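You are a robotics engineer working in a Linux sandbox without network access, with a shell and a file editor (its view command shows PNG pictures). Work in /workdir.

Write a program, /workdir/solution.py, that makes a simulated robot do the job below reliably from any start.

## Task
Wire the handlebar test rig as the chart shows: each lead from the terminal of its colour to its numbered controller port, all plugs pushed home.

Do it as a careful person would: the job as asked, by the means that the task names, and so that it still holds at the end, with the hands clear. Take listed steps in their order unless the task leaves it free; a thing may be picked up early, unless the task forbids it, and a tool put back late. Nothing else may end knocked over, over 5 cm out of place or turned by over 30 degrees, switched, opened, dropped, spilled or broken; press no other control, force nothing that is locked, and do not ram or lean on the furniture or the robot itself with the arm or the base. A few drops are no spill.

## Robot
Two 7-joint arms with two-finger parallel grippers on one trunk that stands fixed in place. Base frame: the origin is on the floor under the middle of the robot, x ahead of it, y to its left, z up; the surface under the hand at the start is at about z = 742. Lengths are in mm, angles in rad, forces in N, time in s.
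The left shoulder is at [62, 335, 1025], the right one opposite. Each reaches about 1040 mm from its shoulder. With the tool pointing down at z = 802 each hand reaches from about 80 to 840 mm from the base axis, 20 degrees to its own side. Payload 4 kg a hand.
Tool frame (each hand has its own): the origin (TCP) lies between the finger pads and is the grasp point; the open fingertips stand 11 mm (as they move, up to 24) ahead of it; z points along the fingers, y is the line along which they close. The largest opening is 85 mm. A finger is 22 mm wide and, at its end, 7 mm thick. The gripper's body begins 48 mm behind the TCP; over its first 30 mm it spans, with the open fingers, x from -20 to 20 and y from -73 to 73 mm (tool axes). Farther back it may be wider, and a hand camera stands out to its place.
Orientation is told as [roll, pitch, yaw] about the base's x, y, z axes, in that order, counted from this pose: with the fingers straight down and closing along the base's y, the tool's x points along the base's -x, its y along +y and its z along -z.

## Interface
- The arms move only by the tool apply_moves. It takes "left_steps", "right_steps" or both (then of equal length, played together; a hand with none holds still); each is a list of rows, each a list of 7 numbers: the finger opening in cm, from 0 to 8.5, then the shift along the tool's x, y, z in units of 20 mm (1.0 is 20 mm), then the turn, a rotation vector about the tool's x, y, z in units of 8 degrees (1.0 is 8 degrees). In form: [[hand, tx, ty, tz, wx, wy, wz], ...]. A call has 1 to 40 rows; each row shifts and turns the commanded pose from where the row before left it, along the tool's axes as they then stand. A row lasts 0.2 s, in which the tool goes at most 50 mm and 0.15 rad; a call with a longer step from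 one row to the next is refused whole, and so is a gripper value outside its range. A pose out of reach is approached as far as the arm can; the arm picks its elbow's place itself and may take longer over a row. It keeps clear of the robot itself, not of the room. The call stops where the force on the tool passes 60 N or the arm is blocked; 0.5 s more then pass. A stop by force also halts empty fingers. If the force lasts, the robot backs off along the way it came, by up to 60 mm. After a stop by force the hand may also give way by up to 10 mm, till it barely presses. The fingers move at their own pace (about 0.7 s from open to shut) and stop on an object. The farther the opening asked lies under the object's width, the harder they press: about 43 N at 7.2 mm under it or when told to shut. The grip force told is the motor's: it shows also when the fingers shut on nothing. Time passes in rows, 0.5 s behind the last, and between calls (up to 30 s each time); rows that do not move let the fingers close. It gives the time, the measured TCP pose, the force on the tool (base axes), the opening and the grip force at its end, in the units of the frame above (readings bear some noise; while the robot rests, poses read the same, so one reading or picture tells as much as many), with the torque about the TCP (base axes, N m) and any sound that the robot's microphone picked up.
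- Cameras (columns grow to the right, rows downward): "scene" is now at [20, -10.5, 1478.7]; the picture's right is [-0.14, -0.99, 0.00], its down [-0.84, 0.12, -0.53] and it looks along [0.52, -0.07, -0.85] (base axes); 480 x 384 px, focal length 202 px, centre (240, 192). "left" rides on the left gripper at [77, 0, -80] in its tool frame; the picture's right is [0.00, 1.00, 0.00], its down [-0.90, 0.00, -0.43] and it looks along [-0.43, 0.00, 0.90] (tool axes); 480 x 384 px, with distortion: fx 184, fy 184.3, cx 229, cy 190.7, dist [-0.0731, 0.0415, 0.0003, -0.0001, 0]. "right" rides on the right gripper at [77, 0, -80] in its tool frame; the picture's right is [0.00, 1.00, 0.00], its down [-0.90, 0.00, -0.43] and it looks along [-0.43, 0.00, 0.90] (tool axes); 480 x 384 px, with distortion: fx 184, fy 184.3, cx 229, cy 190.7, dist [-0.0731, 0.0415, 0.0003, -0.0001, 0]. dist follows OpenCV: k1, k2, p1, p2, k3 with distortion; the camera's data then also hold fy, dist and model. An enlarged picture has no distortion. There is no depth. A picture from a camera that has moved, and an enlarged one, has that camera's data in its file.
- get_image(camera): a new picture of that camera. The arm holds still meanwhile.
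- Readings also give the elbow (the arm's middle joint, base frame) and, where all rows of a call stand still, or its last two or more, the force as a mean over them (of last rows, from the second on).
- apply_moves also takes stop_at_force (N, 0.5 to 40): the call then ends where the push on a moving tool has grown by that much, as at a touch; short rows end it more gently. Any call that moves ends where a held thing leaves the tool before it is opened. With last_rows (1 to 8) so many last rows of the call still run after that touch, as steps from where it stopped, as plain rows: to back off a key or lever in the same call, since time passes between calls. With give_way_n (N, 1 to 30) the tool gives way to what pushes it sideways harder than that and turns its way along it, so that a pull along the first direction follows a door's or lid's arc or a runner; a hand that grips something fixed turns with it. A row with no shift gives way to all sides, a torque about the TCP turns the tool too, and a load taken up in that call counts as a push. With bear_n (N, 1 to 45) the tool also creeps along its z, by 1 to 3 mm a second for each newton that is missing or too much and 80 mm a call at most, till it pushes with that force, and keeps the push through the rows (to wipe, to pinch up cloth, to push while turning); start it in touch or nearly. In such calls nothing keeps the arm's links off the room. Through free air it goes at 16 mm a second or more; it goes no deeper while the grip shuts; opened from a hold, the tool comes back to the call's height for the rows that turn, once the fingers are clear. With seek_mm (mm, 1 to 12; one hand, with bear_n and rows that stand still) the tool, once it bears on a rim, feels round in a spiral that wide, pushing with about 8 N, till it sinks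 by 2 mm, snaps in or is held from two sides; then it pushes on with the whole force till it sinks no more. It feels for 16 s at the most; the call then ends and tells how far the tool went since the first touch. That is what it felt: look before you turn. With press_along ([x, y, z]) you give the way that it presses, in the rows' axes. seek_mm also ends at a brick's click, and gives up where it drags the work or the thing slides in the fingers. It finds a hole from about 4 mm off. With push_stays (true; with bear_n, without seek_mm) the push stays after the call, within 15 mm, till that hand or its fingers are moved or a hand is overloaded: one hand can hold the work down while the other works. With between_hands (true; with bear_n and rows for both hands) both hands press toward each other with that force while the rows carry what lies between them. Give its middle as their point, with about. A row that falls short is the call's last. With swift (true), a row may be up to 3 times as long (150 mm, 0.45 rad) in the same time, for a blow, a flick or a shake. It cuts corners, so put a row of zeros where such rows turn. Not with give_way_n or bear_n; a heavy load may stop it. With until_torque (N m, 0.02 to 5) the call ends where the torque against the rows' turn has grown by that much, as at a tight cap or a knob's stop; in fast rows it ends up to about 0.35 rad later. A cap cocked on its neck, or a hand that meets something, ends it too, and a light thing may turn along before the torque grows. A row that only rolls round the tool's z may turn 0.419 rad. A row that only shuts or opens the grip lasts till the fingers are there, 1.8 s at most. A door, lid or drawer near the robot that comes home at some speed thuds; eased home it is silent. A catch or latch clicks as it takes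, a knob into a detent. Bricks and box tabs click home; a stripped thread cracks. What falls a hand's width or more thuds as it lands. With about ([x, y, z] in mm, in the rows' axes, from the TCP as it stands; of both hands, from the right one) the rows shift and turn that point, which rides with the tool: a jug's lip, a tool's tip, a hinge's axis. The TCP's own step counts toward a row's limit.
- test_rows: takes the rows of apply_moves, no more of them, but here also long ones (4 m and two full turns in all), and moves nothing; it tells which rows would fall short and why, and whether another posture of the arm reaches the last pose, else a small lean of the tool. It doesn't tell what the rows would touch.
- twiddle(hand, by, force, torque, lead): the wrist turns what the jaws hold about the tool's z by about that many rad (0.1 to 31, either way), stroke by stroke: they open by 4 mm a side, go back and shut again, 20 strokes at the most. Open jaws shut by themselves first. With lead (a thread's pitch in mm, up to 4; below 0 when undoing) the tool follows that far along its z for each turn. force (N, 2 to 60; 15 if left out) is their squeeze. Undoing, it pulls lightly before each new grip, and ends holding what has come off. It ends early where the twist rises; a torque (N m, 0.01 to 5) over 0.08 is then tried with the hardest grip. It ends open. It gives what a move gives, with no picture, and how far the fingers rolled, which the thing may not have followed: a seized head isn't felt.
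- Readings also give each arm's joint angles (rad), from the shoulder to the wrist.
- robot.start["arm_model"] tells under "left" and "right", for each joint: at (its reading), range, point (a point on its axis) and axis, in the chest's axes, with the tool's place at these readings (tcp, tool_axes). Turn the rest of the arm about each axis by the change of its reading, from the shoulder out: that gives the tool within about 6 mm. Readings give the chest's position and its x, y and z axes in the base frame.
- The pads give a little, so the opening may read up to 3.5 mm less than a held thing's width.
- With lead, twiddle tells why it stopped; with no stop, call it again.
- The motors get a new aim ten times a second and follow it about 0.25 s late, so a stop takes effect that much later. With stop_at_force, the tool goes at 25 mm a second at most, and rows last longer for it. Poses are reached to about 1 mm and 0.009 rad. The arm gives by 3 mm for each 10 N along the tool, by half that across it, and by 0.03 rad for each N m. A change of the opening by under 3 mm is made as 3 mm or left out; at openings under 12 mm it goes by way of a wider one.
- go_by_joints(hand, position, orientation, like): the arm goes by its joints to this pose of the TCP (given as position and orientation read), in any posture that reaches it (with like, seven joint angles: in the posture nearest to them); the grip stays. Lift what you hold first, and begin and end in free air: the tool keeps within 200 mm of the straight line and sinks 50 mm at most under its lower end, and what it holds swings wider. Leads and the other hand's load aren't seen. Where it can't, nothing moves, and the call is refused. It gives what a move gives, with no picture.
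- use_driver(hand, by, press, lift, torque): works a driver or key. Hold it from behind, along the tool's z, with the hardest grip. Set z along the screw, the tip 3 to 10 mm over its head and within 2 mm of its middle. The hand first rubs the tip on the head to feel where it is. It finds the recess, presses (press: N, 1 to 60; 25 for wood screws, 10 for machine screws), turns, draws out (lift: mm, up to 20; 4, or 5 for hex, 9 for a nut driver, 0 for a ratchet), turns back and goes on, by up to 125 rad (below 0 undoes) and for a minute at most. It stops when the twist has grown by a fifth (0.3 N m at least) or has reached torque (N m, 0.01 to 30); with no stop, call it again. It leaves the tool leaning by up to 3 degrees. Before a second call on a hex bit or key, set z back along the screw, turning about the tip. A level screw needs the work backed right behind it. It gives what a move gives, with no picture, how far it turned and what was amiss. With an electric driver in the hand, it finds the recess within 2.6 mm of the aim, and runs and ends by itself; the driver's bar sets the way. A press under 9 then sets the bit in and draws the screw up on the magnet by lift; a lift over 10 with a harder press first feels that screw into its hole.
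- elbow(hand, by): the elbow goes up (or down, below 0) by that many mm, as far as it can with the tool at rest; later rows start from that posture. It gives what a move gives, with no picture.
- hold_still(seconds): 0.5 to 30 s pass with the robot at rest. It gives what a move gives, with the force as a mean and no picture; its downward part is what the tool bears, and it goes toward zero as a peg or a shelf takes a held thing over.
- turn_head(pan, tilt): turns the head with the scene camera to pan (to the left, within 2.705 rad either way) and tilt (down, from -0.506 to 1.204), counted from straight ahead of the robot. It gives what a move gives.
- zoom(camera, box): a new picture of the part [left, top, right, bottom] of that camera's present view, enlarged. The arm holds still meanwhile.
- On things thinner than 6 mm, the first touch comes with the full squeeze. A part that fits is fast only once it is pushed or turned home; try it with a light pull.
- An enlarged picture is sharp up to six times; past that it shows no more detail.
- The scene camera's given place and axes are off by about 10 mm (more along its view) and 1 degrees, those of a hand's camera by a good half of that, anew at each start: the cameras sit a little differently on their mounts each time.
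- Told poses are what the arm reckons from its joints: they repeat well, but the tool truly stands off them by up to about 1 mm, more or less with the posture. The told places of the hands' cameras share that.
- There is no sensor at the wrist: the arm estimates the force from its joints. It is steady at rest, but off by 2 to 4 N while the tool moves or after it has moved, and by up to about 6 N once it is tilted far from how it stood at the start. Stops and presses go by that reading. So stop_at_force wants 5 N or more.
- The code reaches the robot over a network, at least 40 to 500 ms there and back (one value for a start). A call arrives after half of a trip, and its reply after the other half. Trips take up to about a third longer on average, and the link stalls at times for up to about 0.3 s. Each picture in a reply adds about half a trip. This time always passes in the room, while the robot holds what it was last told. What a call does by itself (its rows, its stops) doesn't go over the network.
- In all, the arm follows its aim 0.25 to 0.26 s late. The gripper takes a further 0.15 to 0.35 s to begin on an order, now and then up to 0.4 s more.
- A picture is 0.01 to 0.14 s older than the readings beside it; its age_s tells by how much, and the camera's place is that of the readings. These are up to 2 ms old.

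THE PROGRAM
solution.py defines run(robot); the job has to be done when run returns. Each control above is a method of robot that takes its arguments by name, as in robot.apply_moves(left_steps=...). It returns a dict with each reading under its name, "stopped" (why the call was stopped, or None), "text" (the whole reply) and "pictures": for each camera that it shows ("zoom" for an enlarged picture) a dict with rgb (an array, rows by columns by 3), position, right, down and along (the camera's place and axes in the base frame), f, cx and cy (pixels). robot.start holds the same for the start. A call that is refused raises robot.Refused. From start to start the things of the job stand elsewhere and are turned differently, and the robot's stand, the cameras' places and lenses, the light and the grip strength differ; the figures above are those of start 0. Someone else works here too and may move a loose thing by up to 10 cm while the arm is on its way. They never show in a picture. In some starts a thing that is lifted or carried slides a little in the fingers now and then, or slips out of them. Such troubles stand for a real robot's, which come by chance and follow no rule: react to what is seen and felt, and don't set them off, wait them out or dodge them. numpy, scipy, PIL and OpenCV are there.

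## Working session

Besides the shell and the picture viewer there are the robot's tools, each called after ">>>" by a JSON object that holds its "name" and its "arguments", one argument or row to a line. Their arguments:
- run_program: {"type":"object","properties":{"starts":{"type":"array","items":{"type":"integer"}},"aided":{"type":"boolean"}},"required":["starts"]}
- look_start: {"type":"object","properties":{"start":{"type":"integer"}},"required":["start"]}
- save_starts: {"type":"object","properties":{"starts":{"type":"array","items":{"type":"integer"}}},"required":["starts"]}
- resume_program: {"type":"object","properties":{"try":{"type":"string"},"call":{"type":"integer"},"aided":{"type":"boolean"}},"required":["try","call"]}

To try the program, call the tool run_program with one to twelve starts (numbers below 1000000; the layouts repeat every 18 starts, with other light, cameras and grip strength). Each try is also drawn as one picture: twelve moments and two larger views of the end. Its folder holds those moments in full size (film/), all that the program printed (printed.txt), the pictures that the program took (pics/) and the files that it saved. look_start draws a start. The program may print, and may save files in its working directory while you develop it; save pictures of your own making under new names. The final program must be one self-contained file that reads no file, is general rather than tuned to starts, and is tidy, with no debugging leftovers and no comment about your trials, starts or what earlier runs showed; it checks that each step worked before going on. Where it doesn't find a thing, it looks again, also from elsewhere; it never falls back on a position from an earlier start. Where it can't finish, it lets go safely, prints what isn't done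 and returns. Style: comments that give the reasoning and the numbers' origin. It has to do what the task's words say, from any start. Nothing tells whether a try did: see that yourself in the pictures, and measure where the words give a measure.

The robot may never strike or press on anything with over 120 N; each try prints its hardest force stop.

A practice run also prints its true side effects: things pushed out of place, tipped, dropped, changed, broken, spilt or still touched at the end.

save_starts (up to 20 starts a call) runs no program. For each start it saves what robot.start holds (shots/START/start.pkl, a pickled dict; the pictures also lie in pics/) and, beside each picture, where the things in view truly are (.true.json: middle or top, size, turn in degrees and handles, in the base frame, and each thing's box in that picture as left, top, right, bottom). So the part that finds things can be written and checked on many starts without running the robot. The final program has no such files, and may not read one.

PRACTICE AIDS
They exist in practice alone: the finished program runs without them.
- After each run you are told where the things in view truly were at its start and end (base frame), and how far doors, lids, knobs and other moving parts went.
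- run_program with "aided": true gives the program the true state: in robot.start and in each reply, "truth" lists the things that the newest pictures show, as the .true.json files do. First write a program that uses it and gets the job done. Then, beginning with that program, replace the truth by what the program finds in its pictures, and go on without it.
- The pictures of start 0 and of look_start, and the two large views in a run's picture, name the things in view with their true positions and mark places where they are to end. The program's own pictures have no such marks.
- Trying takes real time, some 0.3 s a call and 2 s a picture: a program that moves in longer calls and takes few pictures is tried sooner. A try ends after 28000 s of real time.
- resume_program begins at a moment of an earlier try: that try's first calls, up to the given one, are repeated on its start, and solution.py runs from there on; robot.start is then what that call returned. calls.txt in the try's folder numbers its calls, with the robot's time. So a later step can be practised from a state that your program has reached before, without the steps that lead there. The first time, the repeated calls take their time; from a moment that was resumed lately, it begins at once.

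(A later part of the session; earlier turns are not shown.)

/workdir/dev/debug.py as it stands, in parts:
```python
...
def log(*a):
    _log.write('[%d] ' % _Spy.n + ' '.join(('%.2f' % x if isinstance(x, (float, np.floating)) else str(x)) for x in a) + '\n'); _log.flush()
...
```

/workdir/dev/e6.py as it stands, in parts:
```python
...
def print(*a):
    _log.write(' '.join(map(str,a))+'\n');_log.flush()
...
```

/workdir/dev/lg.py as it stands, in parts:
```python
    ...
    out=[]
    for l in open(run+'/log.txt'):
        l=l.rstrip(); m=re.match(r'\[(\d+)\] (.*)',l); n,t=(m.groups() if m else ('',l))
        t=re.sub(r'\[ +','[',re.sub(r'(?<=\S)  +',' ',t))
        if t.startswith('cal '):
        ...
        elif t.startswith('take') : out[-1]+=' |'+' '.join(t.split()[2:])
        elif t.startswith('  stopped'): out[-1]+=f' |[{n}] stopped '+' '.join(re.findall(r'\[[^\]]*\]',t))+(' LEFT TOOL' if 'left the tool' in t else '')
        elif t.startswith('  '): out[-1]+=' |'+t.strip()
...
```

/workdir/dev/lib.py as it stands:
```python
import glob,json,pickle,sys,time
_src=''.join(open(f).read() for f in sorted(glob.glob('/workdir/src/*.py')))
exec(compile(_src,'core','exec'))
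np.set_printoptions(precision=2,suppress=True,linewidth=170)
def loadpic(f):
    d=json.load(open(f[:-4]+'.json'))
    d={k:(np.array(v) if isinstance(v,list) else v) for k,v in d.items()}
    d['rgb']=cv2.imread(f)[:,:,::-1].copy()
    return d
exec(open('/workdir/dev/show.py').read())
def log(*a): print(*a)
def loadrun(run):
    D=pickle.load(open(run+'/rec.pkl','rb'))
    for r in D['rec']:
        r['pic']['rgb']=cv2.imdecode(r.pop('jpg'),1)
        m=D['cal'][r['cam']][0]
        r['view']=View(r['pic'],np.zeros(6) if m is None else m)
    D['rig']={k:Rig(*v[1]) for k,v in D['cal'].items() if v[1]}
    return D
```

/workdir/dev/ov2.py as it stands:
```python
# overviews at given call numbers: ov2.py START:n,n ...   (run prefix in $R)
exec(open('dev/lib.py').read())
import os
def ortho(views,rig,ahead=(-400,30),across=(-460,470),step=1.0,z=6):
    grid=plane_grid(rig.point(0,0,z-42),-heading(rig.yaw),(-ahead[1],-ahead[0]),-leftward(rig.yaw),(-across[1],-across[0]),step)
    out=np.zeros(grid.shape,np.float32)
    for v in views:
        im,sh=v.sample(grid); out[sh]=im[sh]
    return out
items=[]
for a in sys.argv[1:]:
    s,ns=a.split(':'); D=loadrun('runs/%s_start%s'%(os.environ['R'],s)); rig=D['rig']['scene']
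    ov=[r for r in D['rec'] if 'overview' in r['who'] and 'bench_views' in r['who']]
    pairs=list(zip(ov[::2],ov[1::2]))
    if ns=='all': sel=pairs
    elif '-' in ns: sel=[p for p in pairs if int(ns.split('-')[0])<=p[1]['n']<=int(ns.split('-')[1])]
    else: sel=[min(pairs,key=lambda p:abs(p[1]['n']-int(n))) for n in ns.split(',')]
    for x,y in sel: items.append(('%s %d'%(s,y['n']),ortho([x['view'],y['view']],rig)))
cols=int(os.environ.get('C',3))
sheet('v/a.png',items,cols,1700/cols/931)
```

>>> {"name": "run_program", "arguments": {
  "starts": [47,51,118,36,4,41,43,48],
  "aided": true
}}

```text
start 47: the program ran to its end; ended at 1088 s after 483 calls; force stops 0; side effects: none; picture: runs/019_start47/film.png
truly, at the start (base frame, mm): white rig lead middle [413.0, 30.0, 745.0]; white lead plug middle [540.0, -11.0, 748.0], turned -124.0 degrees; white lead plug middle [500.0, -71.0, 748.0], turned -124.0 degrees; red rig lead middle [404.0, -311.0, 745.0]; red lead plug middle [531.0, -271.0, 748.0], turned -88.0 degrees; red lead plug middle [533.0, -343.0, 748.0], turned -88.0 degrees; green rig lead middle [409.0, 154.0, 745.0]; green lead plug middle [539.0, 183.0, 748.0], turned -93.0 degrees; green lead plug middle [535.0, 111.0, 748.0], turned -93.0 degrees; blue rig lead middle [333.0, 63.0, 743.0]; blue lead plug middle [465.0, 71.0, 748.0], turned -102.0 degrees; blue lead plug middle [453.0, 6.0, 748.0], turned -98.0 degrees; yellow rig lead middle [399.0, -186.0, 745.0]; yellow lead plug middle [522.0, -134.0, 748.0], turned -82.0 degrees; yellow lead plug middle [531.0, -205.0, 748.0], turned -82.0 degrees; scrap tray middle [552.0, -469.0, 756.0], turned -90.0 degrees
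truly, at the end (base frame, mm): white rig lead middle [563.0, 109.0, 769.0]; white lead plug middle [623.0, 279.0, 784.0], turned -90.0 degrees; white lead plug middle [623.0, -61.0, 784.0], turned -90.0 degrees; red rig lead middle [530.0, 59.0, 780.0]; red lead plug middle [623.0, 7.0, 784.0], turned -91.0 degrees; green rig lead middle [541.0, 58.0, 768.0]; green lead plug middle [623.0, 99.0, 784.0], turned -90.0 degrees; green lead plug middle [622.0, -94.0, 784.0], turned -93.0 degrees; blue rig lead middle [503.0, -122.0, 761.0]; blue lead plug middle [623.0, -27.0, 784.0], turned -89.0 degrees; blue lead plug middle [623.0, -221.0, 784.0], turned -91.0 degrees; yellow rig lead middle [502.0, -212.0, 762.0]; yellow lead plug middle [623.0, -129.0, 784.0], turned -89.0 degrees; yellow lead plug middle [623.0, -311.0, 784.0], turned -90.0 degrees; folded blue t-shirt middle [407.0, 514.0, 769.0], turned -89.0 degrees; red knurled nut middle [532.0, -629.0, 859.0], turned -90.0 degrees
Setback with the blue lead: the plug is not cleanly in the fingers.
The white lead runs from its terminal to port 3; both plugs are home.
The red lead runs from its terminal to port 1; both plugs are home.
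The green lead runs from its terminal to port 4; both plugs are home.
The blue lead runs from its terminal to port 2; both plugs are home.
The yellow lead runs from its terminal to port 5; both plugs are home.

start 51: the program ran to its end; ended at 713 s after 397 calls; force stops 0; side effects: none; picture: runs/019_start51/film.png
truly, at the start (base frame, mm): white rig lead middle [427.0, -51.0, 745.0]; white lead plug middle [551.0, -2.0, 748.0], turned -84.0 degrees; white lead plug middle [558.0, -74.0, 748.0], turned -84.0 degrees; red rig lead middle [391.0, -320.0, 746.0]; red lead plug middle [500.0, -244.0, 748.0], turned -72.0 degrees; red lead plug middle [524.0, -312.0, 748.0], turned -70.0 degrees; green rig lead middle [361.0, 90.0, 745.0]; green lead plug middle [455.0, 185.0, 748.0], turned -60.0 degrees; green lead plug middle [490.0, 120.0, 748.0], turned -61.0 degrees; blue rig lead middle [441.0, 89.0, 745.0]; blue lead plug middle [562.0, 146.0, 748.0], turned -82.0 degrees; blue lead plug middle [573.0, 74.0, 748.0], turned -81.0 degrees; yellow rig lead middle [442.0, -240.0, 745.0]; yellow lead plug middle [558.0, -156.0, 748.0], turned -69.0 degrees; yellow lead plug middle [565.0, -231.0, 748.0], turned -63.0 degrees
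truly, at the end (base frame, mm): white rig lead middle [534.0, 109.0, 763.0]; white lead plug middle [623.0, 279.0, 784.0], turned -89.0 degrees; white lead plug middle [623.0, -61.0, 784.0], turned -90.0 degrees; red rig lead middle [502.0, 97.0, 763.0]; red lead plug middle [623.0, 7.0, 784.0], turned -90.0 degrees; green rig lead middle [503.0, 0.0, 765.0]; green lead plug middle [623.0, -95.0, 784.0], turned 90.0 degrees; green lead plug middle [623.0, 99.0, 784.0], turned 91.0 degrees; blue rig lead middle [520.0, -93.0, 778.0]; blue lead plug middle [623.0, -27.0, 784.0], turned 89.0 degrees; blue lead plug middle [622.0, -221.0, 784.0], turned 89.0 degrees; yellow rig lead middle [502.0, -224.0, 762.0]; yellow lead plug middle [623.0, -129.0, 784.0], turned -90.0 degrees; yellow lead plug middle [623.0, -311.0, 784.0], turned -90.0 degrees; folded blue t-shirt middle [407.0, 514.0, 769.0], turned -89.0 degrees; red knurled nut middle [532.0, -629.0, 859.0], turned -90.0 degrees
The white lead runs from its terminal to port 3; both plugs are home.
The red lead runs from its terminal to port 1; both plugs are home.
The green lead runs from its terminal to port 4; both plugs are home.
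The blue lead runs from its terminal to port 2; both plugs are home.
The yellow lead runs from its terminal to port 5; both plugs are home.

start 118: the program ran to its end; ended at 1812 s after 786 calls; force stops 0; side effects: none; picture: runs/019_start118/film.png
truly, at the start (base frame, mm): white rig lead middle [442.0, -17.0, 746.0]; white lead plug middle [573.0, 20.0, 748.0], turned -85.0 degrees; white lead plug middle [568.0, -50.0, 748.0], turned -90.0 degrees; red rig lead middle [411.0, -324.0, 745.0]; red lead plug middle [523.0, -252.0, 748.0], turned -73.0 degrees; red lead plug middle [545.0, -321.0, 748.0], turned -73.0 degrees; green rig lead middle [395.0, 315.0, 744.0]; green lead plug middle [524.0, 282.0, 748.0], turned -120.0 degrees; green lead plug middle [488.0, 220.0, 748.0], turned -120.0 degrees; blue rig lead middle [420.0, 46.0, 745.0]; blue lead plug middle [531.0, 126.0, 748.0], turned -68.0 degrees; blue lead plug middle [549.0, 59.0, 748.0], turned -72.0 degrees; yellow rig lead middle [405.0, -203.0, 745.0]; yellow lead plug middle [519.0, -134.0, 748.0], turned -74.0 degrees; yellow lead plug middle [539.0, -203.0, 748.0], turned -74.0 degrees; folded blue t-shirt middle [406.0, 514.0, 769.0], turned -89.0 degrees
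truly, at the end (base frame, mm): white rig lead middle [534.0, 109.0, 763.0]; white lead plug middle [622.0, 279.0, 784.0], turned -89.0 degrees; white lead plug middle [623.0, -61.0, 785.0], turned -90.0 degrees; red rig lead middle [502.0, 98.0, 764.0]; red lead plug middle [623.0, 7.0, 784.0], turned -91.0 degrees; green rig lead middle [503.0, 3.0, 763.0]; green lead plug middle [623.0, 99.0, 784.0], turned -90.0 degrees; green lead plug middle [623.0, -95.0, 784.0], turned -90.0 degrees; blue rig lead middle [553.0, -223.0, 776.0]; blue lead plug middle [621.0, -162.0, 754.0], turned -155.0 degrees; blue lead plug middle [623.0, -221.0, 784.0], turned -90.0 degrees; yellow rig lead middle [502.0, -223.0, 763.0]; yellow lead plug middle [623.0, -129.0, 784.0], turned -90.0 degrees; yellow lead plug middle [623.0, -311.0, 784.0], turned -90.0 degrees; folded blue t-shirt middle [406.0, 514.0, 769.0], turned -89.0 degrees; red knurled nut middle [532.0, -629.0, 859.0], turned -90.0 degrees
s free nowhere.
Setback with the blue lead: the cord lies free nowhere.
Setback with the blue lead: the cord lies free nowhere.
Setback with the blue lead: the cord lies free nowhere.
Setback with the blue lead: the cord lies free nowhere.
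Setback with the blue lead: the cord lies free nowhere.
Setback with the blue lead: the cord lies free nowhere.
Setback with the blue lead: the cord lies free nowhere.
Setback with the blue lead: the cord lies free nowhere.
Setback with the blue lead: the cord lies free nowhere.
Setback with the blue lead: the cord lies free nowhere.
Setback with the blue lead: the cord lies free nowhere.
Setback with the blue lead: the cord lies free nowhere.
Setback with the blue lead: the cord lies free nowhere.
Setback with the blue lead: the cord lies free nowhere.
Setback with the blue lead: the cord lies free nowhere.
Setback with the blue lead: the cord lies free nowhere.
Setback with the blue lead: the cord lies free nowhere.
Setback with the blue lead: the cord lies free nowhere.
Setback with the blue lead: the cord lies free nowhere.
Setback with the blue lead: the cord lies free nowhere.
Setback with the blue lead: the cord lies free nowhere.
Setback with the blue lead: the cord lies free nowhere.
Setback with the blue lead: the cord lies free nowhere.
Setback with the blue lead: the cord lies free nowhere.
Setback with the blue lead: the cord lies free nowhere.
Setback with the blue lead: the cord lies free nowhere.
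Setback with the blue lead: the cord lies free nowhere.
Setback with the blue lead: the cord lies free nowhere.
Setback with the blue lead: the cord lies free nowhere.
Setback with the blue lead: the cord lies free nowhere.
Setback with the blue lead: the cord lies free nowhere.
Setback with the blue lead: the cord lies free nowhere.
Setback with the blue lead: the cord lies free nowhere.
Setback with the blue lead: the cord lies free nowhere.
Setback with the blue lead: the cord lies free nowhere.
Setback with the blue lead: the cord lies free nowhere.
Setback with the blue lead: the cord lies free nowhere.
Setback with the blue lead: the cord lies free nowhere.
Giving up: too many setbacks.
The white lead runs from its terminal to port 3; both plugs are home.
The red lead runs from its terminal to port 1; both plugs are home.
The green lead runs from its terminal to port 4; both plugs are home.
Not done: the blue lead is not home in port 2.
The yellow lead runs from its terminal to port 5; both plugs are home.

start 36: the program ran to its end; ended at 1021 s after 517 calls; force stops 0; side effects: none; picture: runs/019_start36/film.png
truly, at the start (base frame, mm): white rig lead middle [424.0, -204.0, 745.0]; white lead plug middle [573.0, -186.0, 748.0], turned -100.0 degrees; white lead plug middle [526.0, -260.0, 748.0], turned -88.0 degrees; red rig lead middle [433.0, -333.0, 746.0]; red lead plug middle [566.0, -341.0, 748.0], turned -109.0 degrees; red lead plug middle [542.0, -409.0, 748.0], turned -111.0 degrees; green rig lead middle [339.0, 58.0, 744.0]; green lead plug middle [467.0, 93.0, 748.0], turned -91.0 degrees; green lead plug middle [467.0, 21.0, 748.0], turned -91.0 degrees; blue rig lead middle [435.0, 28.0, 745.0]; blue lead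 plug middle [562.0, 69.0, 748.0], turned -88.0 degrees; blue lead plug middle [565.0, -3.0, 748.0], turned -88.0 degrees; yellow rig lead middle [444.0, -253.0, 746.0]; yellow lead plug middle [576.0, -220.0, 748.0], turned -89.0 degrees; yellow lead plug middle [569.0, -290.0, 748.0], turned -93.0 degrees; scrap tray middle [552.0, -569.0, 756.0], turned -90.0 degrees
truly, at the end (base frame, mm): white rig lead middle [535.0, 8.0, 761.0]; white lead plug middle [623.0, 179.0, 784.0], turned -89.0 degrees; white lead plug middle [623.0, -161.0, 784.0], turned -90.0 degrees; red rig lead middle [542.0, -66.0, 772.0]; red lead plug middle [622.0, 88.0, 784.0], turned -87.0 degrees; red lead plug middle [623.0, -93.0, 784.0], turned -90.0 degrees; green rig lead middle [504.0, -97.0, 757.0]; green lead plug middle [623.0, -1.0, 784.0], turned -89.0 degrees; green lead plug middle [622.0, -194.0, 784.0], turned -93.0 degrees; blue rig lead middle [567.0, -198.0, 772.0]; blue lead plug middle [623.0, -127.0, 784.0], turned 89.0 degrees; blue lead plug middle [623.0, -321.0, 784.0], turned 91.0 degrees; yellow rig lead middle [548.0, -275.0, 762.0]; yellow lead plug middle [623.0, -411.0, 784.0], turned 90.0 degrees; yellow lead plug middle [623.0, -229.0, 784.0], turned -90.0 degrees; folded blue t-shirt middle [406.0, 414.0, 769.0], turned -89.0 degrees
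Setback with the blue lead: the plug sits badly in the fingers.
The white lead runs from its terminal to port 3; both plugs are home.
The red lead runs from its terminal to port 1; both plugs are home.
The green lead runs from its terminal to port 4; both plugs are home.
The blue lead runs from its terminal to port 2; both plugs are home.
The yellow lead runs from its terminal to port 5; both plugs are home.

start 4: the program ran to its end; ended at 702 s after 381 calls; force stops 0; side effects: none; picture: runs/019_start4/film.png
truly, at the start (base frame, mm): white rig lead middle [454.0, 52.0, 745.0]; white lead plug middle [581.0, 13.0, 748.0], turned -122.0 degrees; white lead plug middle [543.0, -48.0, 748.0], turned -122.0 degrees; red rig lead middle [456.0, -330.0, 745.0]; red lead plug middle [574.0, -268.0, 748.0], turned -78.0 degrees; red lead plug middle [589.0, -339.0, 748.0], turned -78.0 degrees; green rig lead middle [344.0, 288.0, 744.0]; green lead plug middle [477.0, 272.0, 748.0], turned -113.0 degrees; green lead plug middle [449.0, 206.0, 748.0], turned -113.0 degrees; blue rig lead middle [366.0, 143.0, 745.0]; blue lead plug middle [499.0, 129.0, 748.0], turned -112.0 degrees; blue lead plug middle [472.0, 62.0, 748.0], turned -112.0 degrees; yellow rig lead middle [434.0, -89.0, 745.0]; yellow lead plug middle [566.0, -106.0, 748.0], turned -113.0 degrees; yellow lead plug middle [538.0, -172.0, 748.0], turned -113.0 degrees
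truly, at the end (base frame, mm): white rig lead middle [568.0, 94.0, 777.0]; white lead plug middle [623.0, -61.0, 784.0], turned -91.0 degrees; white lead plug middle [623.0, 278.0, 784.0], turned -87.0 degrees; red rig lead middle [540.0, 56.0, 778.0]; red lead plug middle [623.0, 7.0, 784.0], turned -90.0 degrees; green rig lead middle [504.0, 0.0, 760.0]; green lead plug middle [623.0, -95.0, 784.0], turned -90.0 degrees; blue rig lead middle [553.0, -74.0, 773.0]; blue lead plug middle [623.0, -27.0, 784.0], turned -89.0 degrees; blue lead plug middle [623.0, -221.0, 784.0], turned -91.0 degrees; yellow rig lead middle [503.0, -213.0, 760.0]; yellow lead plug middle [623.0, -129.0, 784.0], turned -89.0 degrees; yellow lead plug middle [623.0, -311.0, 784.0], turned -90.0 degrees; folded blue t-shirt middle [407.0, 514.0, 769.0], turned -89.0 degrees; red knurled nut middle [532.0, -629.0, 859.0], turned -90.0 degrees; brass axle sleeve middle [532.0, -629.0, 844.0], turned -90.0 degrees
Setback with the red lead: the fingers came down on something.
The white lead runs from its terminal to port 3; both plugs are home.
The red lead runs from its terminal to port 1; both plugs are home.
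The green lead runs from its terminal to port 4; both plugs are home.
The blue lead runs from its terminal to port 2; both plugs are home.
The yellow lead runs from its terminal to port 5; both plugs are home.

start 41: the program ran to its end; ended at 959 s after 500 calls; force stops 1, the hardest at 60 N; side effects: none; picture: runs/019_start41/film.png
truly, at the start (base frame, mm): white rig lead middle [419.0, -36.0, 745.0]; white lead plug middle [546.0, 2.0, 748.0], turned -86.0 degrees; white lead plug middle [548.0, -69.0, 748.0], turned -90.0 degrees; red rig lead middle [461.0, -303.0, 746.0]; red lead plug middle [588.0, -280.0, 748.0], turned -99.0 degrees; red lead plug middle [588.0, -353.0, 748.0], turned -95.0 degrees; green rig lead middle [436.0, 295.0, 745.0]; green lead plug middle [570.0, 290.0, 748.0], turned -108.0 degrees; green lead plug middle [547.0, 222.0, 748.0], turned -108.0 degrees; blue rig lead middle [464.0, 62.0, 746.0]; blue lead plug middle [548.0, 167.0, 748.0], turned -55.0 degrees; blue lead plug middle [588.0, 108.0, 748.0], turned -56.0 degrees; yellow rig lead middle [454.0, -242.0, 745.0]; yellow lead plug middle [536.0, -137.0, 748.0], turned -53.0 degrees; yellow lead plug middle [578.0, -195.0, 748.0], turned -55.0 degrees
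truly, at the end (base frame, mm): white rig lead middle [532.0, 101.0, 775.0]; white lead plug middle [623.0, 279.0, 784.0], turned -89.0 degrees; white lead plug middle [623.0, -61.0, 784.0], turned -90.0 degrees; red rig lead middle [515.0, 90.0, 772.0]; red lead plug middle [623.0, 7.0, 784.0], turned -89.0 degrees; green rig lead middle [503.0, 9.0, 763.0]; green lead plug middle [623.0, 99.0, 784.0], turned -90.0 degrees; green lead plug middle [623.0, -95.0, 784.0], turned -91.0 degrees; blue rig lead middle [506.0, -112.0, 760.0]; blue lead plug middle [623.0, -27.0, 784.0], turned -90.0 degrees; blue lead plug middle [623.0, -221.0, 784.0], turned -91.0 degrees; yellow rig lead middle [507.0, -232.0, 756.0]; yellow lead plug middle [623.0, -129.0, 784.0], turned -89.0 degrees; yellow lead plug middle [623.0, -311.0, 784.0], turned -90.0 degrees; folded blue t-shirt middle [407.0, 514.0, 769.0], turned -89.0 degrees; red knurled nut middle [532.0, -629.0, 859.0], turned -90.0 degrees
Setback with the white lead: the fingers came down on something.
Setback with the red lead: the plug sits badly in the fingers.
Setback with the red lead: the hand was stopped on its way.
The white lead runs from its terminal to port 3; both plugs are home.
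The red lead runs from its terminal to port 1; both plugs are home.
The green lead runs from its terminal to port 4; both plugs are home.
The blue lead runs from its terminal to port 2; both plugs are home.
The yellow lead runs from its terminal to port 5; both plugs are home.

start 43: the program ran to its end; ended at 702 s after 384 calls; force stops 0; side effects: none; picture: runs/019_start43/film.png
truly, at the start (base frame, mm): white rig lead middle [409.0, -9.0, 745.0]; white lead plug middle [542.0, -17.0, 748.0], turned -109.0 degrees; white lead plug middle [519.0, -85.0, 748.0], turned -109.0 degrees; red rig lead middle [445.0, -287.0, 745.0]; red lead plug middle [564.0, -228.0, 748.0], turned -79.0 degrees; red lead plug middle [578.0, -299.0, 748.0], turned -79.0 degrees; green rig lead middle [352.0, 214.0, 744.0]; green lead plug middle [478.0, 257.0, 748.0], turned -87.0 degrees; green lead plug middle [483.0, 185.0, 748.0], turned -87.0 degrees; blue rig lead middle [410.0, 121.0, 745.0]; blue lead plug middle [541.0, 143.0, 748.0], turned -96.0 degrees; blue lead plug middle [533.0, 71.0, 748.0], turned -96.0 degrees; yellow rig lead middle [444.0, -150.0, 745.0]; yellow lead plug middle [574.0, -121.0, 748.0], turned -93.0 degrees; yellow lead plug middle [570.0, -193.0, 748.0], turned -93.0 degrees
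truly, at the end (base frame, mm): white rig lead middle [534.0, 109.0, 762.0]; white lead plug middle [623.0, 278.0, 784.0], turned -88.0 degrees; white lead plug middle [623.0, -61.0, 784.0], turned -91.0 degrees; red rig lead middle [511.0, 103.0, 764.0]; red lead plug middle [623.0, 189.0, 784.0], turned -89.0 degrees; red lead plug middle [623.0, 7.0, 784.0], turned -90.0 degrees; green rig lead middle [503.0, 0.0, 762.0]; green lead plug middle [623.0, -95.0, 784.0], turned -91.0 degrees; blue rig lead middle [503.0, -124.0, 764.0]; blue lead plug middle [623.0, -27.0, 785.0], turned -90.0 degrees; blue lead plug middle [623.0, -221.0, 784.0], turned -91.0 degrees; yellow rig lead middle [502.0, -224.0, 762.0]; yellow lead plug middle [623.0, -129.0, 784.0], turned -90.0 degrees; yellow lead plug middle [623.0, -311.0, 784.0], turned -90.0 degrees; folded blue t-shirt middle [407.0, 514.0, 769.0], turned -89.0 degrees; red knurled nut middle [532.0, -629.0, 859.0], turned -90.0 degrees
The white lead runs from its terminal to port 3; both plugs are home.
The red lead runs from its terminal to port 1; both plugs are home.
The green lead runs from its terminal to port 4; both plugs are home.
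The blue lead runs from its terminal to port 2; both plugs are home.
The yellow lead runs from its terminal to port 5; both plugs are home.

start 48: the program ran to its end; ended at 750 s after 384 calls; force stops 0; side effects: none; picture: runs/019_start48/film.png
truly, at the start (base frame, mm): white rig lead middle [461.0, -122.0, 745.0]; white lead plug middle [592.0, -98.0, 748.0], turned -95.0 degrees; white lead plug middle [586.0, -169.0, 748.0], turned -95.0 degrees; red rig lead middle [466.0, -409.0, 745.0]; red lead plug middle [595.0, -376.0, 748.0], turned -91.0 degrees; red lead plug middle [593.0, -448.0, 748.0], turned -91.0 degrees; green rig lead middle [409.0, 124.0, 744.0]; green lead plug middle [522.0, 196.0, 748.0], turned -71.0 degrees; green lead plug middle [539.0, 134.0, 748.0], turned -76.0 degrees; blue rig lead middle [450.0, 56.0, 746.0]; blue lead plug middle [584.0, 72.0, 748.0], turned -98.0 degrees; blue lead plug middle [569.0, -1.0, 748.0], turned -103.0 degrees; yellow rig lead middle [454.0, -254.0, 745.0]; yellow lead plug middle [584.0, -223.0, 748.0], turned -92.0 degrees; yellow lead plug middle [581.0, -295.0, 748.0], turned -92.0 degrees; scrap tray middle [602.0, -569.0, 756.0], turned -90.0 degrees
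truly, at the end (base frame, mm): white rig lead middle [587.0, 6.0, 769.0]; white lead plug middle [673.0, -161.0, 784.0], turned 90.0 degrees; white lead plug middle [673.0, 179.0, 784.0], turned -89.0 degrees; red rig lead middle [591.0, -37.0, 776.0]; red lead plug middle [673.0, -93.0, 784.0], turned -89.0 degrees; green rig lead middle [553.0, -100.0, 763.0]; green lead plug middle [673.0, -1.0, 784.0], turned -90.0 degrees; green lead plug middle [673.0, -195.0, 784.0], turned -90.0 degrees; blue rig lead middle [553.0, -225.0, 762.0]; blue lead plug middle [673.0, -127.0, 784.0], turned -90.0 degrees; blue lead plug middle [673.0, -321.0, 784.0], turned -90.0 degrees; yellow rig lead middle [552.0, -319.0, 762.0]; yellow lead plug middle [673.0, -229.0, 784.0], turned -89.0 degrees; yellow lead plug middle [673.0, -411.0, 784.0], turned -90.0 degrees; folded blue t-shirt middle [456.0, 414.0, 769.0], turned -89.0 degrees; folded blue t-shirt middle [474.0, 419.0, 749.0], turned -91.0 degrees
The white lead runs from its terminal to port 3; both plugs are home.
The red lead runs from its terminal to port 1; both plugs are home.
The green lead runs from its terminal to port 4; both plugs are home.
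The blue lead runs from its terminal to port 2; both plugs are home.
The yellow lead runs from its terminal to port 5; both plugs are home.
```

```bash
cd /workdir && cat > dev/lg2.py <<'EOF'
import sys,re
# one line per step, terse: lg2.py RUN [lo hi]
for run in [a for a in sys.argv[1:] if not a.isdigit()]:
    nums=[int(a) for a in sys.argv[1:] if a.isdigit()] or [0,10**6]
    print('#',run); out=[]; last=None; order=''
    for l in open(run+'/log.txt'):
        m=re.match(r'\[(\d+)\] (.*)',l.rstrip()); n,t=(int(m[1]),m[2]) if m else (nums[0],l.rstrip())
        if not nums[0]<=n<=nums[1]: continue
        t=re.sub(r'(-?\d+)\.\d*',r'\1',t) if not t.startswith('  hold') and not t.startswith('  grip') else t
        t=re.sub(r'\[ +','[',re.sub(r'(?<=\S)  +',' ',t)).replace(' ]',']')
        if t.startswith('order'):
            o=''.join(w[0] for w in re.findall(r"'(\w+)'",t))
            if o!=order: out.append('<%s>'%o); order=o
        elif t.startswith('==='): out.append('%d %s'%(n,t[4:].replace('connect ','').replace(' -36]',']').replace('right','R').replace('left','L')))
        elif t.startswith('TROUBLE'):
            if t!=last: out.append('!! %d %s\n'%(n,t[8:]))
            last=t; continue
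        elif t.startswith('take') and out: out[-1]+=' from'+' '.join(t.split()[2:-1])
        elif t.startswith('  stopped'): out.append('!stop@%d '%n+' '.join(re.findall(r'\[[^\]]*\]',t)))
        elif re.match(r'  (seek|brush|back|rise|high)|HEARD|INSPECT|STOP|SHORT|Trace|\w*Error',t): out.append(('%d '%n if t[0]!=' ' else '')+t.strip()[:(75 if t[0]=='S' else 14 if 'seek' in t else 40)])
        if t.startswith('==='): last=None
    print(' ; '.join(out).replace('\n ; ','\n'))
EOF
python3 dev/lg2.py runs/019_*
```

```text
# runs/019_start118
<wrgyb> ; 37 relay green L 0 [-240 270] from[-148 280] -30 ; 56 relay green L 0 [-180 310] from[-112 342] -30 ; 75 relay blue L 0 [-260 170] from[-88 119] 16 ; 95 relay blue L 0 [-260 210] from[-105 186] 22 ; 114 white white L 0 from[-63 81] 3 ; 139 white 3 R 0 from[-67 11] -52 ; 165 red red R 35 from[-113 -190] 17 ; 192 red 1 R 0 from[-123 -161] -86 ; brush [3 -2] -0 ; !! 209 red the plug sits badly in the fingers
221 red 1 R 0 from[-212 38] -11 ; 247 green 4 R 0 from[-237 265] -25 ; 274 green green L 0 from[-188 295] 55 ; 301 tow blue L 0 12 [-256 149] [-31 -115 0] ; 314 yellow yellow R 0 from[-99 -131] 16 ; 340 yellow 5 R 0 from[-117 -73] 16 ; 366 blue blue R 0 from[-267 68] 54 ; !! 374 blue the plug is not cleanly in the fingers
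380 blue blue R 0 from[-267 69] 56 ; !! 388 blue the plug is not cleanly in the fingers
394 tow blue R 0 3 [-286 38] [-0 -50 0] ; 408 blue blue R 0 from[-282 24] 77 ; !! 418 blue the plug is not cleanly in the fingers
425 blue blue R 0 from[-282 24] 80 ; back out ; 458 search blue [-4 -183] 73 0 ; !! 458 blue the cord lies free nowhere
464 search blue [-4 -183] 73 0 ; !! 464 blue the cord lies free nowhere
470 search blue [-4 -182] 73 0 ; !! 470 blue the cord lies free nowhere
476 search blue [-4 -182] 73 0 ; !! 476 blue the cord lies free nowhere
482 search blue [-4 -182] 73 0 ; !! 482 blue the cord lies free nowhere
488 search blue [-0 -184] 74 0 ; !! 488 blue the cord lies free nowhere
494 search blue [-0 -184] 74 0 ; !! 494 blue the cord lies free nowhere
500 search blue [-1 -182] 74 0 ; !! 500 blue the cord lies free nowhere
506 search blue [-4 -183] 73 0 ; !! 506 blue the cord lies free nowhere
512 search blue [-4 -184] 73 0 ; !! 512 blue the cord lies free nowhere
518 search blue [-1 -182] 74 0 ; !! 518 blue the cord lies free nowhere
524 search blue [-4 -182] 73 0 ; !! 524 blue the cord lies free nowhere
530 search blue [-4 -183] 73 0 ; !! 530 blue the cord lies free nowhere
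536 search blue [-4 -182] 73 0 ; !! 536 blue the cord lies free nowhere
542 search blue [-4 -182] 73 0 ; !! 542 blue the cord lies free nowhere
548 search blue [-1 -184] 74 1 ; !! 548 blue the cord lies free nowhere
554 search blue [-1 -184] 74 0 ; !! 554 blue the cord lies free nowhere
560 search blue [-4 -182] 73 0 ; !! 560 blue the cord lies free nowhere
566 search blue [-1 -184] 74 0 ; !! 566 blue the cord lies free nowhere
572 search blue [-4 -183] 73 0 ; !! 572 blue the cord lies free nowhere
578 search blue [-4 -184] 73 0 ; !! 578 blue the cord lies free nowhere
584 search blue [-0 -184] 74 0 ; !! 584 blue the cord lies free nowhere
590 search blue [-0 -182] 74 0 ; !! 590 blue the cord lies free nowhere
596 search blue [-0 -183] 74 0 ; !! 596 blue the cord lies free nowhere
602 search blue [-0 -182] 74 0 ; !! 602 blue the cord lies free nowhere
608 search blue [-4 -182] 73 0 ; !! 608 blue the cord lies free nowhere
614 search blue [-4 -182] 73 0 ; !! 614 blue the cord lies free nowhere
620 search blue [-1 -182] 74 0 ; !! 620 blue the cord lies free nowhere
626 search blue [-4 -182] 73 0 ; !! 626 blue the cord lies free nowhere
632 search blue [-4 -184] 73 0 ; !! 632 blue the cord lies free nowhere
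638 search blue [-1 -182] 73 0 ; !! 638 blue the cord lies free nowhere
644 search blue [-4 -182] 73 0 ; !! 644 blue the cord lies free nowhere
650 search blue [-0 -182] 74 0 ; !! 650 blue the cord lies free nowhere
656 search blue [-4 -182] 73 0 ; !! 656 blue the cord lies free nowhere
662 search blue [-1 -184] 74 0 ; !! 662 blue the cord lies free nowhere
668 search blue [-0 -182] 74 1 ; !! 668 blue the cord lies free nowhere
674 search blue [-0 -184] 74 0 ; !! 674 blue the cord lies free nowhere
680 search blue [-1 -182] 74 0 ; !! 680 blue the cord lies free nowhere
686 search blue [-0 -184] 74 1 ; !! 686 blue the cord lies free nowhere
692 search blue [-4 -182] 73 0 ; !! 692 blue the cord lies free nowhere
698 search blue [-1 -184] 74 0 ; !! 698 blue the cord lies free nowhere
704 search blue [-4 -182] 73 0 ; !! 704 blue the cord lies free nowhere
710 search blue [-0 -182] 74 0 ; !! 710 blue the cord lies free nowhere
716 search blue [-4 -184] 73 0 ; !! 716 blue the cord lies free nowhere
722 search blue [-4 -182] 73 0 ; !! 722 blue the cord lies free nowhere
728 search blue [-4 -184] 73 0 ; !! 728 blue the cord lies free nowhere
734 search blue [-1 -184] 74 0 ; !! 734 blue the cord lies free nowhere
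740 search blue [-4 -182] 73 0 ; !! 740 blue the cord lies free nowhere
746 search blue [-4 -182] 73 0 ; !! 746 blue the cord lies free nowhere
752 search blue [-0 -182] 74 1 ; !! 752 blue the cord lies free nowhere
758 search blue [-4 -182] 73 0 ; !! 758 blue the cord lies free nowhere

# runs/019_start36
10 SHORT pproached as far as the arm can: row 2 (row 2: joint 4 at its end (1  ; <wgryb> ; 38 relay green L 0 [-210 120] from[-170 182] -0 ; 57 relay blue R 0 [-180 300] from[-72 158] 3 ; 76 relay blue L 0 [-150 350] from[-75 229] 2 ; 95 white white R 20 from[-63 -24] -8 ; 120 white 3 R 0 from[-115 -72] -93 ; brush [-0 -2] 0 ; 150 green 4 R 0 from[-208 120] -7 ; 175 green green L 0 from[-167 254] 53 ; 201 red red R 20 from[-70 -180] -21 ; 226 red 1 R 0 from[-120 -120] -77 ; <wrgyb> ; 251 tow yellow R 0 30 [-187 56] [-85 147 0] ; <wrgby> ; 264 tow yellow R 0 3 [-198 134] [-84 84 0] ; 277 blue blue R 0 from[-179 326] 7 ; brush [-5 -3] 0 ; back out ; !! 295 blue the plug sits badly in the fingers
307 blue blue R 0 from[-122 -168] -20 ; 332 blue 2 L 20 from[-247 220] 112 ; brush [-2 5] 1 ; 363 INSPECT 4 4 ; 382 INSPECT 4 3 ; 401 INSPECT 4 3 ; 420 INSPECT 4 4 ; 422 yellow yellow R 0 from[-304 153] -141 ; brush [0 0] -0 ; back out ; 455 INSPECT 4 3 ; 457 yellow 5 L 35 from[-224 132] 122
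# runs/019_start4
<ybwgr> ; 39 relay red R 0 [-70 -310] from[-62 -207] 12 ; 58 yellow yellow R 0 from[-98 -111] -24 ; 83 yellow 5 R 0 from[-68 -45] 11 ; 108 relay white R 0 [-70 130] from[-94 12] -31 ; 127 blue blue R 0 from[-163 123] -21 ; brush [-12 1] 0 ; back out ; 157 blue 2 L 0 from[-135 191] 66 ; <bywgr> ; 183 white white L 0 from[-74 112] 58 ; 210 white 3 R 0 from[-41 104] -49 ; <wbygr> ; 236 green 4 R 0 from[-187 266] -22 ; 261 green green L 0 from[-157 334] 78 ; <wgbyr> ; 288 tow red R 0 3 [-80 -282] [-43 -25 0] ; !! 291 red the fingers came down on something
297 tow red R 0 3 [-80 -283] [-43 -25 0] ; 310 red red R 20 from[-91 -304] 10 ; 333 SHORT approached as far as the arm can: row 4 (row 4: joint 4 at its end (1 ; 336 red 1 R 0 from[-161 -152] -87
# runs/019_start41
<ybrgw> ; 38 relay red R 0 [-150 -310] from[-48 -219] -9 ; 57 yellow yellow R 0 from[-57 -134] 35 ; 83 yellow 5 R 0 from[-100 -76] 37 ; 109 relay white R 0 [-260 20] from[-88 -7] 0 ; 128 blue blue R 0 ; 129 SHORT oached as far as the arm can: row 13 (row 13: joint 4 at its end (1 i from[-47 168] 33 ; 153 blue 2 L 0 from[-112 177] 72 ; <byrgw> ; 179 tow white R 0 3 [-259 -27] [-25 -43 0] ; 192 tow white R 0 37 [-247 -18] [85 147 0] ; 205 tow white L 3 24 [-157 64] [-120 120 0] ; 218 tow white R 0 3 [-234 40] [-50 0 0] ; !! 221 white the fingers came down on something
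227 tow white R 0 3 [-234 40] [-50 0 0] ; 240 red red R 35 from[-48 -292] -5 ; 268 red 1 R 0 from[-183 -160] -83 ; brush [6 -2] 0 ; !! 285 red the plug sits badly in the fingers
297 red 1 L 0 from[-179 97] -4 ; brush [-0 -2] -0 ; 310 STOP stopped in row 1 (left hand): the force on the tool passed its limit a ; !stop@310 [-182 96 -5] [-1 -0 1] ; !! 311 red the hand was stopped on its way
317 tow red L 0 3 [-213 99] [-35 35 0] ; 330 red 1 L 0 from[-216 126] -8 ; brush [-0 -2] 0 ; back out ; <rbygw> ; 360 green 4 L 20 from[-87 281] -17 ; 387 green green L 0 from[-68 341] 63 ; <rgbyw> ; 414 white white L 0 from[-219 64] -41 ; brush [-8 -0] -0 ; back out ; 445 white 3 R 0 from[-259 27] -102
# runs/019_start43
<wgryb> ; 38 relay green L 0 [-190 280] from[-153 247] 2 ; <wrgyb> ; 57 relay blue L 0 [-260 180] from[-103 132] -6 ; 76 relay blue L 0 [-150 360] from[-99 199] -1 ; 95 white white L 0 from[-93 43] -20 ; 120 white 3 R 0 from[-117 -24] -67 ; back out ; 147 red red R 35 from[-72 -167] 10 ; 173 red 1 R 0 from[-86 -156] -80 ; brush [0 0] 0 ; 203 green 4 R 0 from[-189 279] 10 ; 228 green green L 0 from[-156 317] 73 ; back out ; 259 yellow yellow R 0 from[-65 -130] -5 ; 285 yellow 5 R 0 from[-62 -60] 6 ; 311 blue blue R 0 from[-258 173] 0 ; 337 blue 2 L 0 from[-178 234] 86
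# runs/019_start47
<ybgwr> ; 41 relay red R 0 [-150 -310] from[-105 -210] 1 ; 60 yellow yellow R 0 from[-104 -143] 9 ; 86 yellow 5 R 0 from[-114 -73] 13 ; 112 relay white R 0 [-250 0] from[-135 -9] -33 ; 131 relay white R 0 [-160 210] from[-96 49] -35 ; 150 blue blue R 0 from[-183 68] -13 ; 176 blue 2 L 0 from[-172 140] 34 ; brush [9 6] 0 ; back out ; !! 194 blue the plug is not cleanly in the fingers
206 blue 2 R 0 from[-115 42] 11 ; brush [4 -5] -0 ; <bygwr> ; 236 tow white R 0 10 [-257 -52] [0 120 0] ; 249 relay white L 0 [-160 210] from[-76 98] 16 ; 268 green 4 R 0 from[-101 171] -3 ; 294 green green L 0 from[-95 244] 17 ; <gbywr> ; 321 tow white L 0 37 [-233 112] [-35 -35 0] ; 334 tow white L 0 37 [-255 68] [12 48 0] ; 347 white white L 0 from[-162 171] 30 ; 373 white 3 R 0 from[-236 19] -62 ; <wgbyr> ; 399 red red R 35 from[-102 -281] -0 ; 425 red 1 R 0 from[-200 -144] -94 ; brush [5 -3] -0 ; back out
# runs/019_start48
9 SHORT proached as far as the arm can: row 6 (row 6: joint 4 at its end (1 i ; 11 SHORT pproached as far as the arm can: row 1 (row 1: joint 4 at its end (1  ; <ybwrg> ; 39 relay red R 0 [-180 -320] from[-91 -214] -0 ; 58 yellow yellow R 0 from[-105 -133] -1 ; 84 yellow 5 R 0 from[-101 -62] 13 ; 110 relay white R 0 [-100 100] from[-100 -8] -4 ; 129 blue blue R 0 from[-116 160] -13 ; 154 blue 2 L 35 from[-100 228] 74 ; <bywrg> ; 179 relay green L 0 [-180 320] from[-147 295] 14 ; 198 white white L 0 from[-99 99] 20 ; 224 white 3 R 0 from[-92 74] -39 ; <wbyrg> ; 249 red red R 20 from[-92 -286] 0 ; 274 red 1 R 0 from[-240 -125] -100 ; brush [1 5] 0 ; back out ; <wrbyg> ; 304 green 4 R 0 from[-175 321] 23 ; brush [0 0] 0 ; 333 green green L 20 from[-164 346] 88
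# runs/019_start51
<wgryb> ; 40 relay green L 0 [-190 290] from[-146 181] 28 ; brush [2 -5] 0 ; back out ; 64 relay blue L 0 [-170 330] from[-63 136] 9 ; 83 relay blue L 0 [-200 370] from[-78 226] 6 ; 102 white white L 0 from[-85 57] 3 ; 127 white 3 R 0 from[-78 -13] -56 ; 153 green 4 R 0 from[-190 265] 31 ; brush [0 0] -0 ; 184 green green L 0 from[-197 297] 88 ; back out ; 211 red red R 35 from[-136 -182] 17 ; brush [-2 -0] 1 ; back out ; 242 red 1 R 0 from[-170 -131] -83 ; <wrgyb> ; 268 yellow yellow R 0 from[-71 -168] -40 ; 293 yellow 5 R 0 from[-47 -118] -13 ; 319 blue blue L 35 from[-168 340] 24 ; 346 blue 2 L 0 from[-225 235] 98
```

```bash
cd /workdir && R=019 C=3 python3 dev/ov2.py 118:30-470
```

```text
(no output)
```

View /workdir/v/a.png

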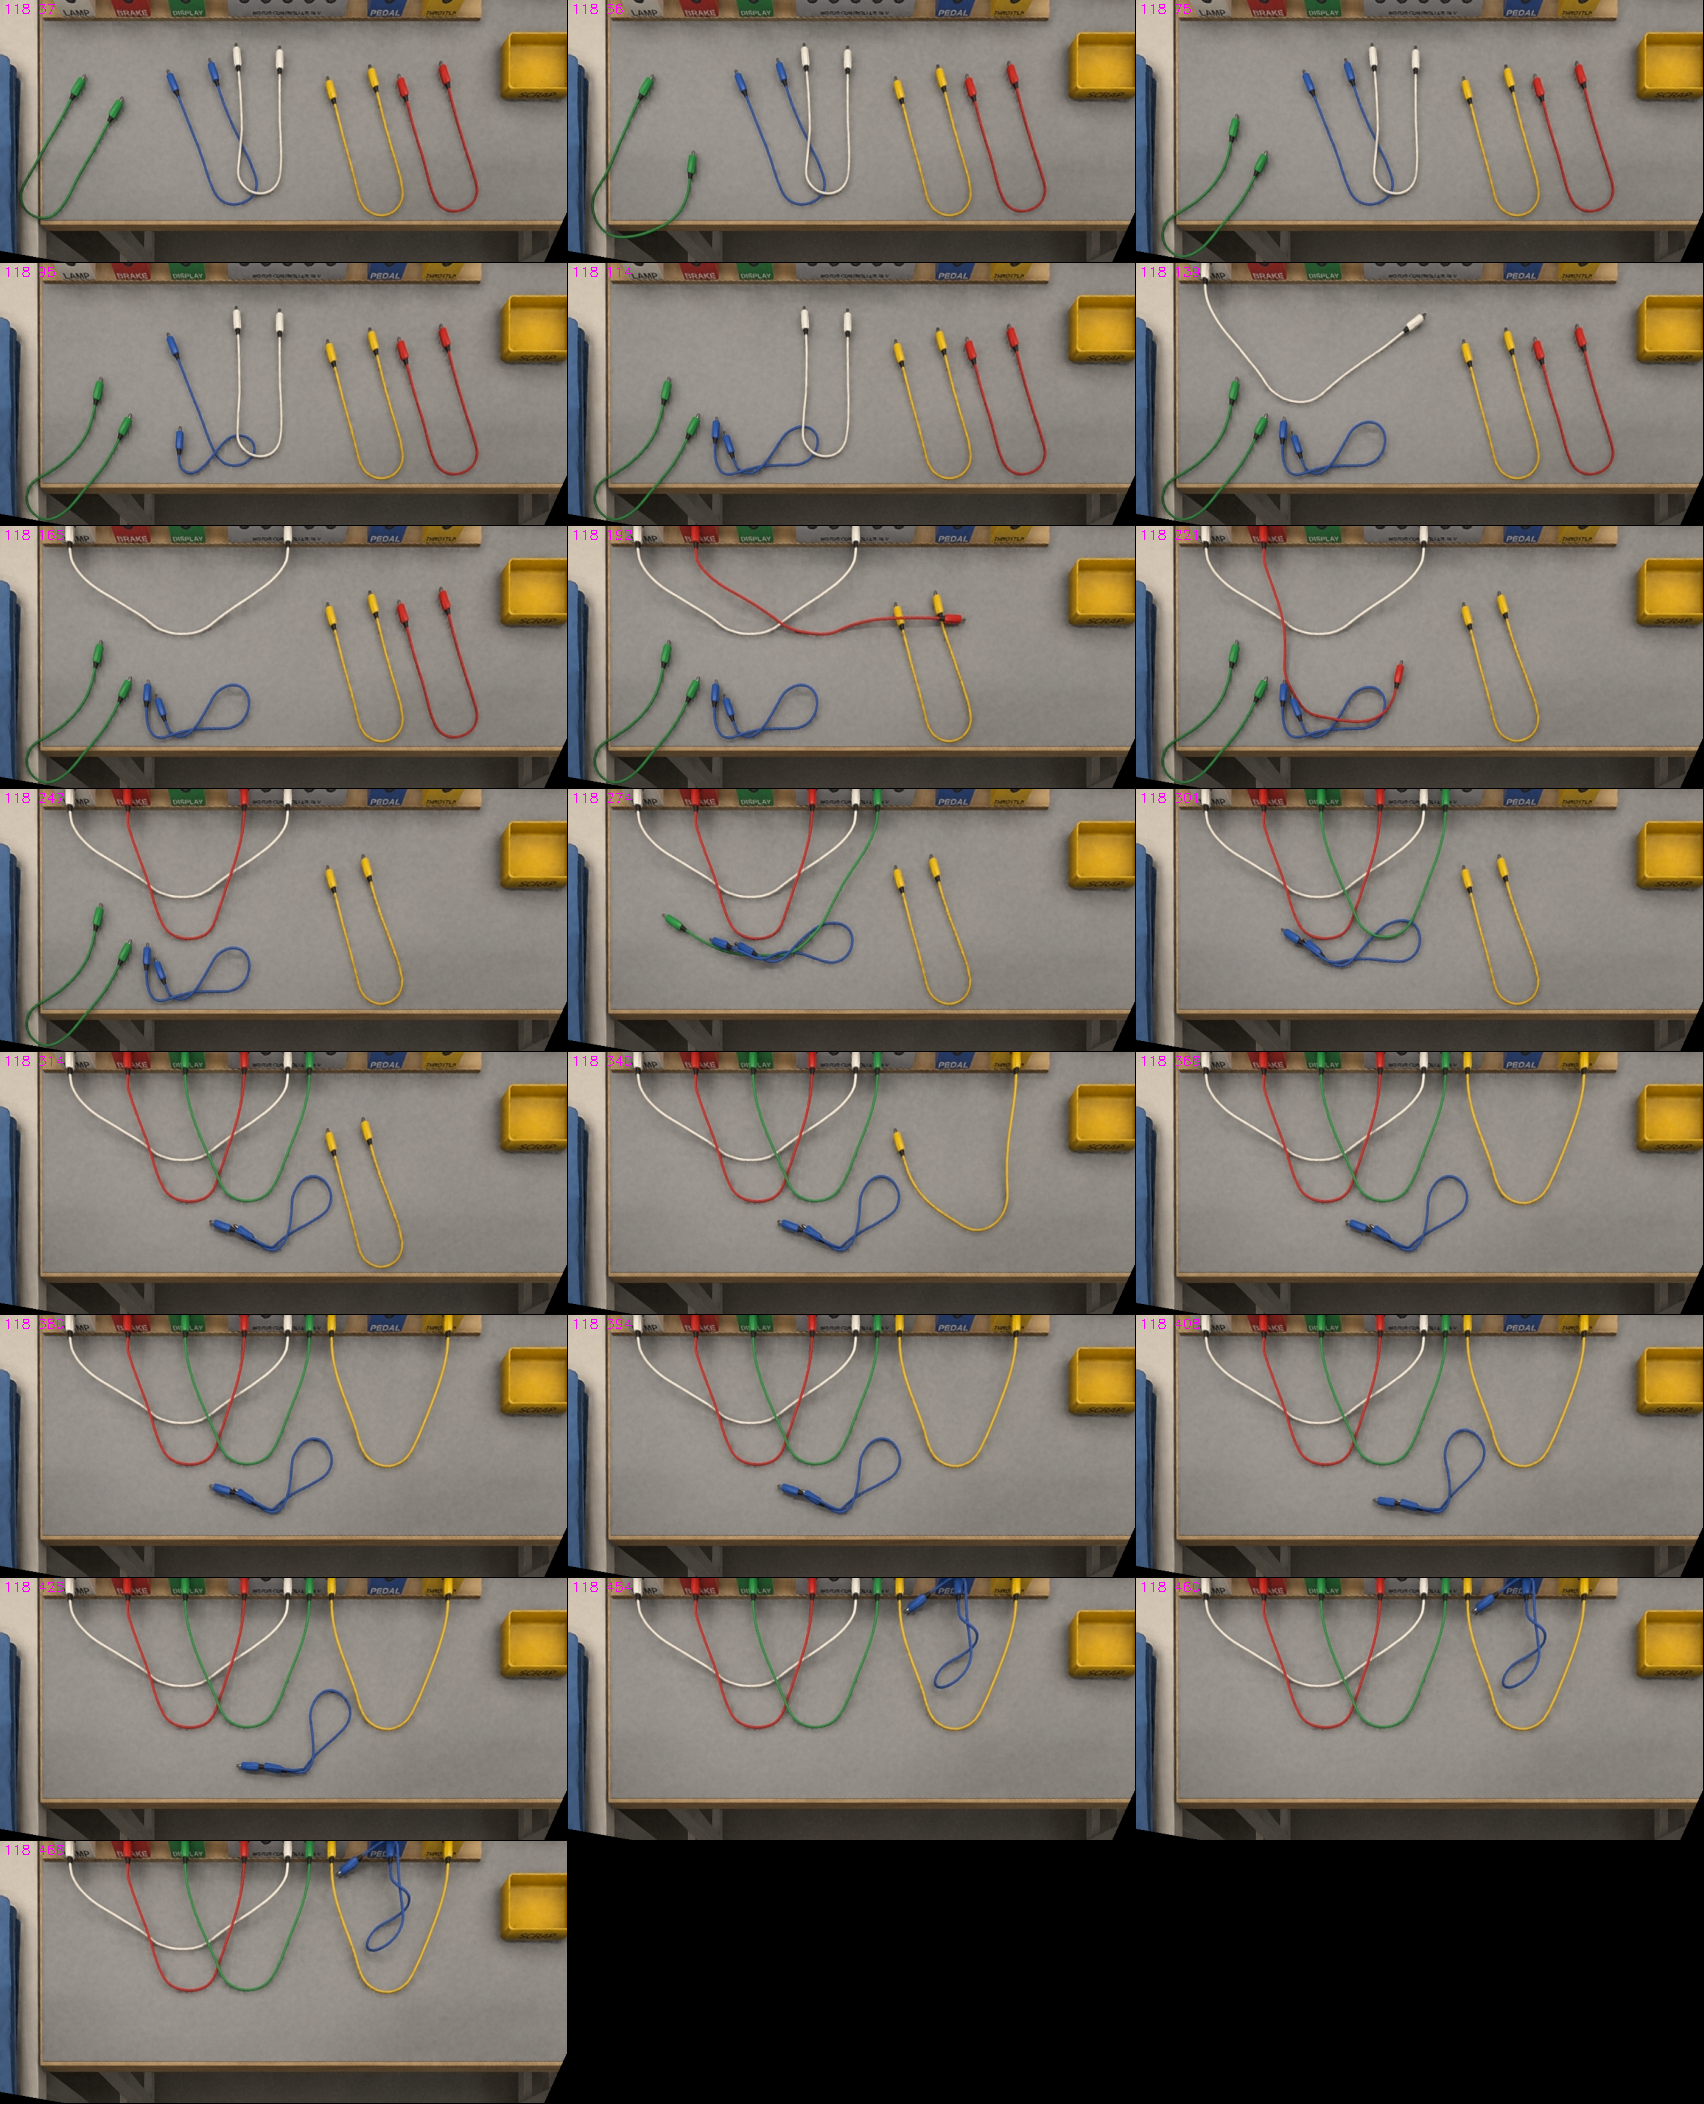

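```bash
cd /workdir && R=019 C=4 python3 dev/ov2.py 41:50-450 47:55-430
```

```text
(no output)
```

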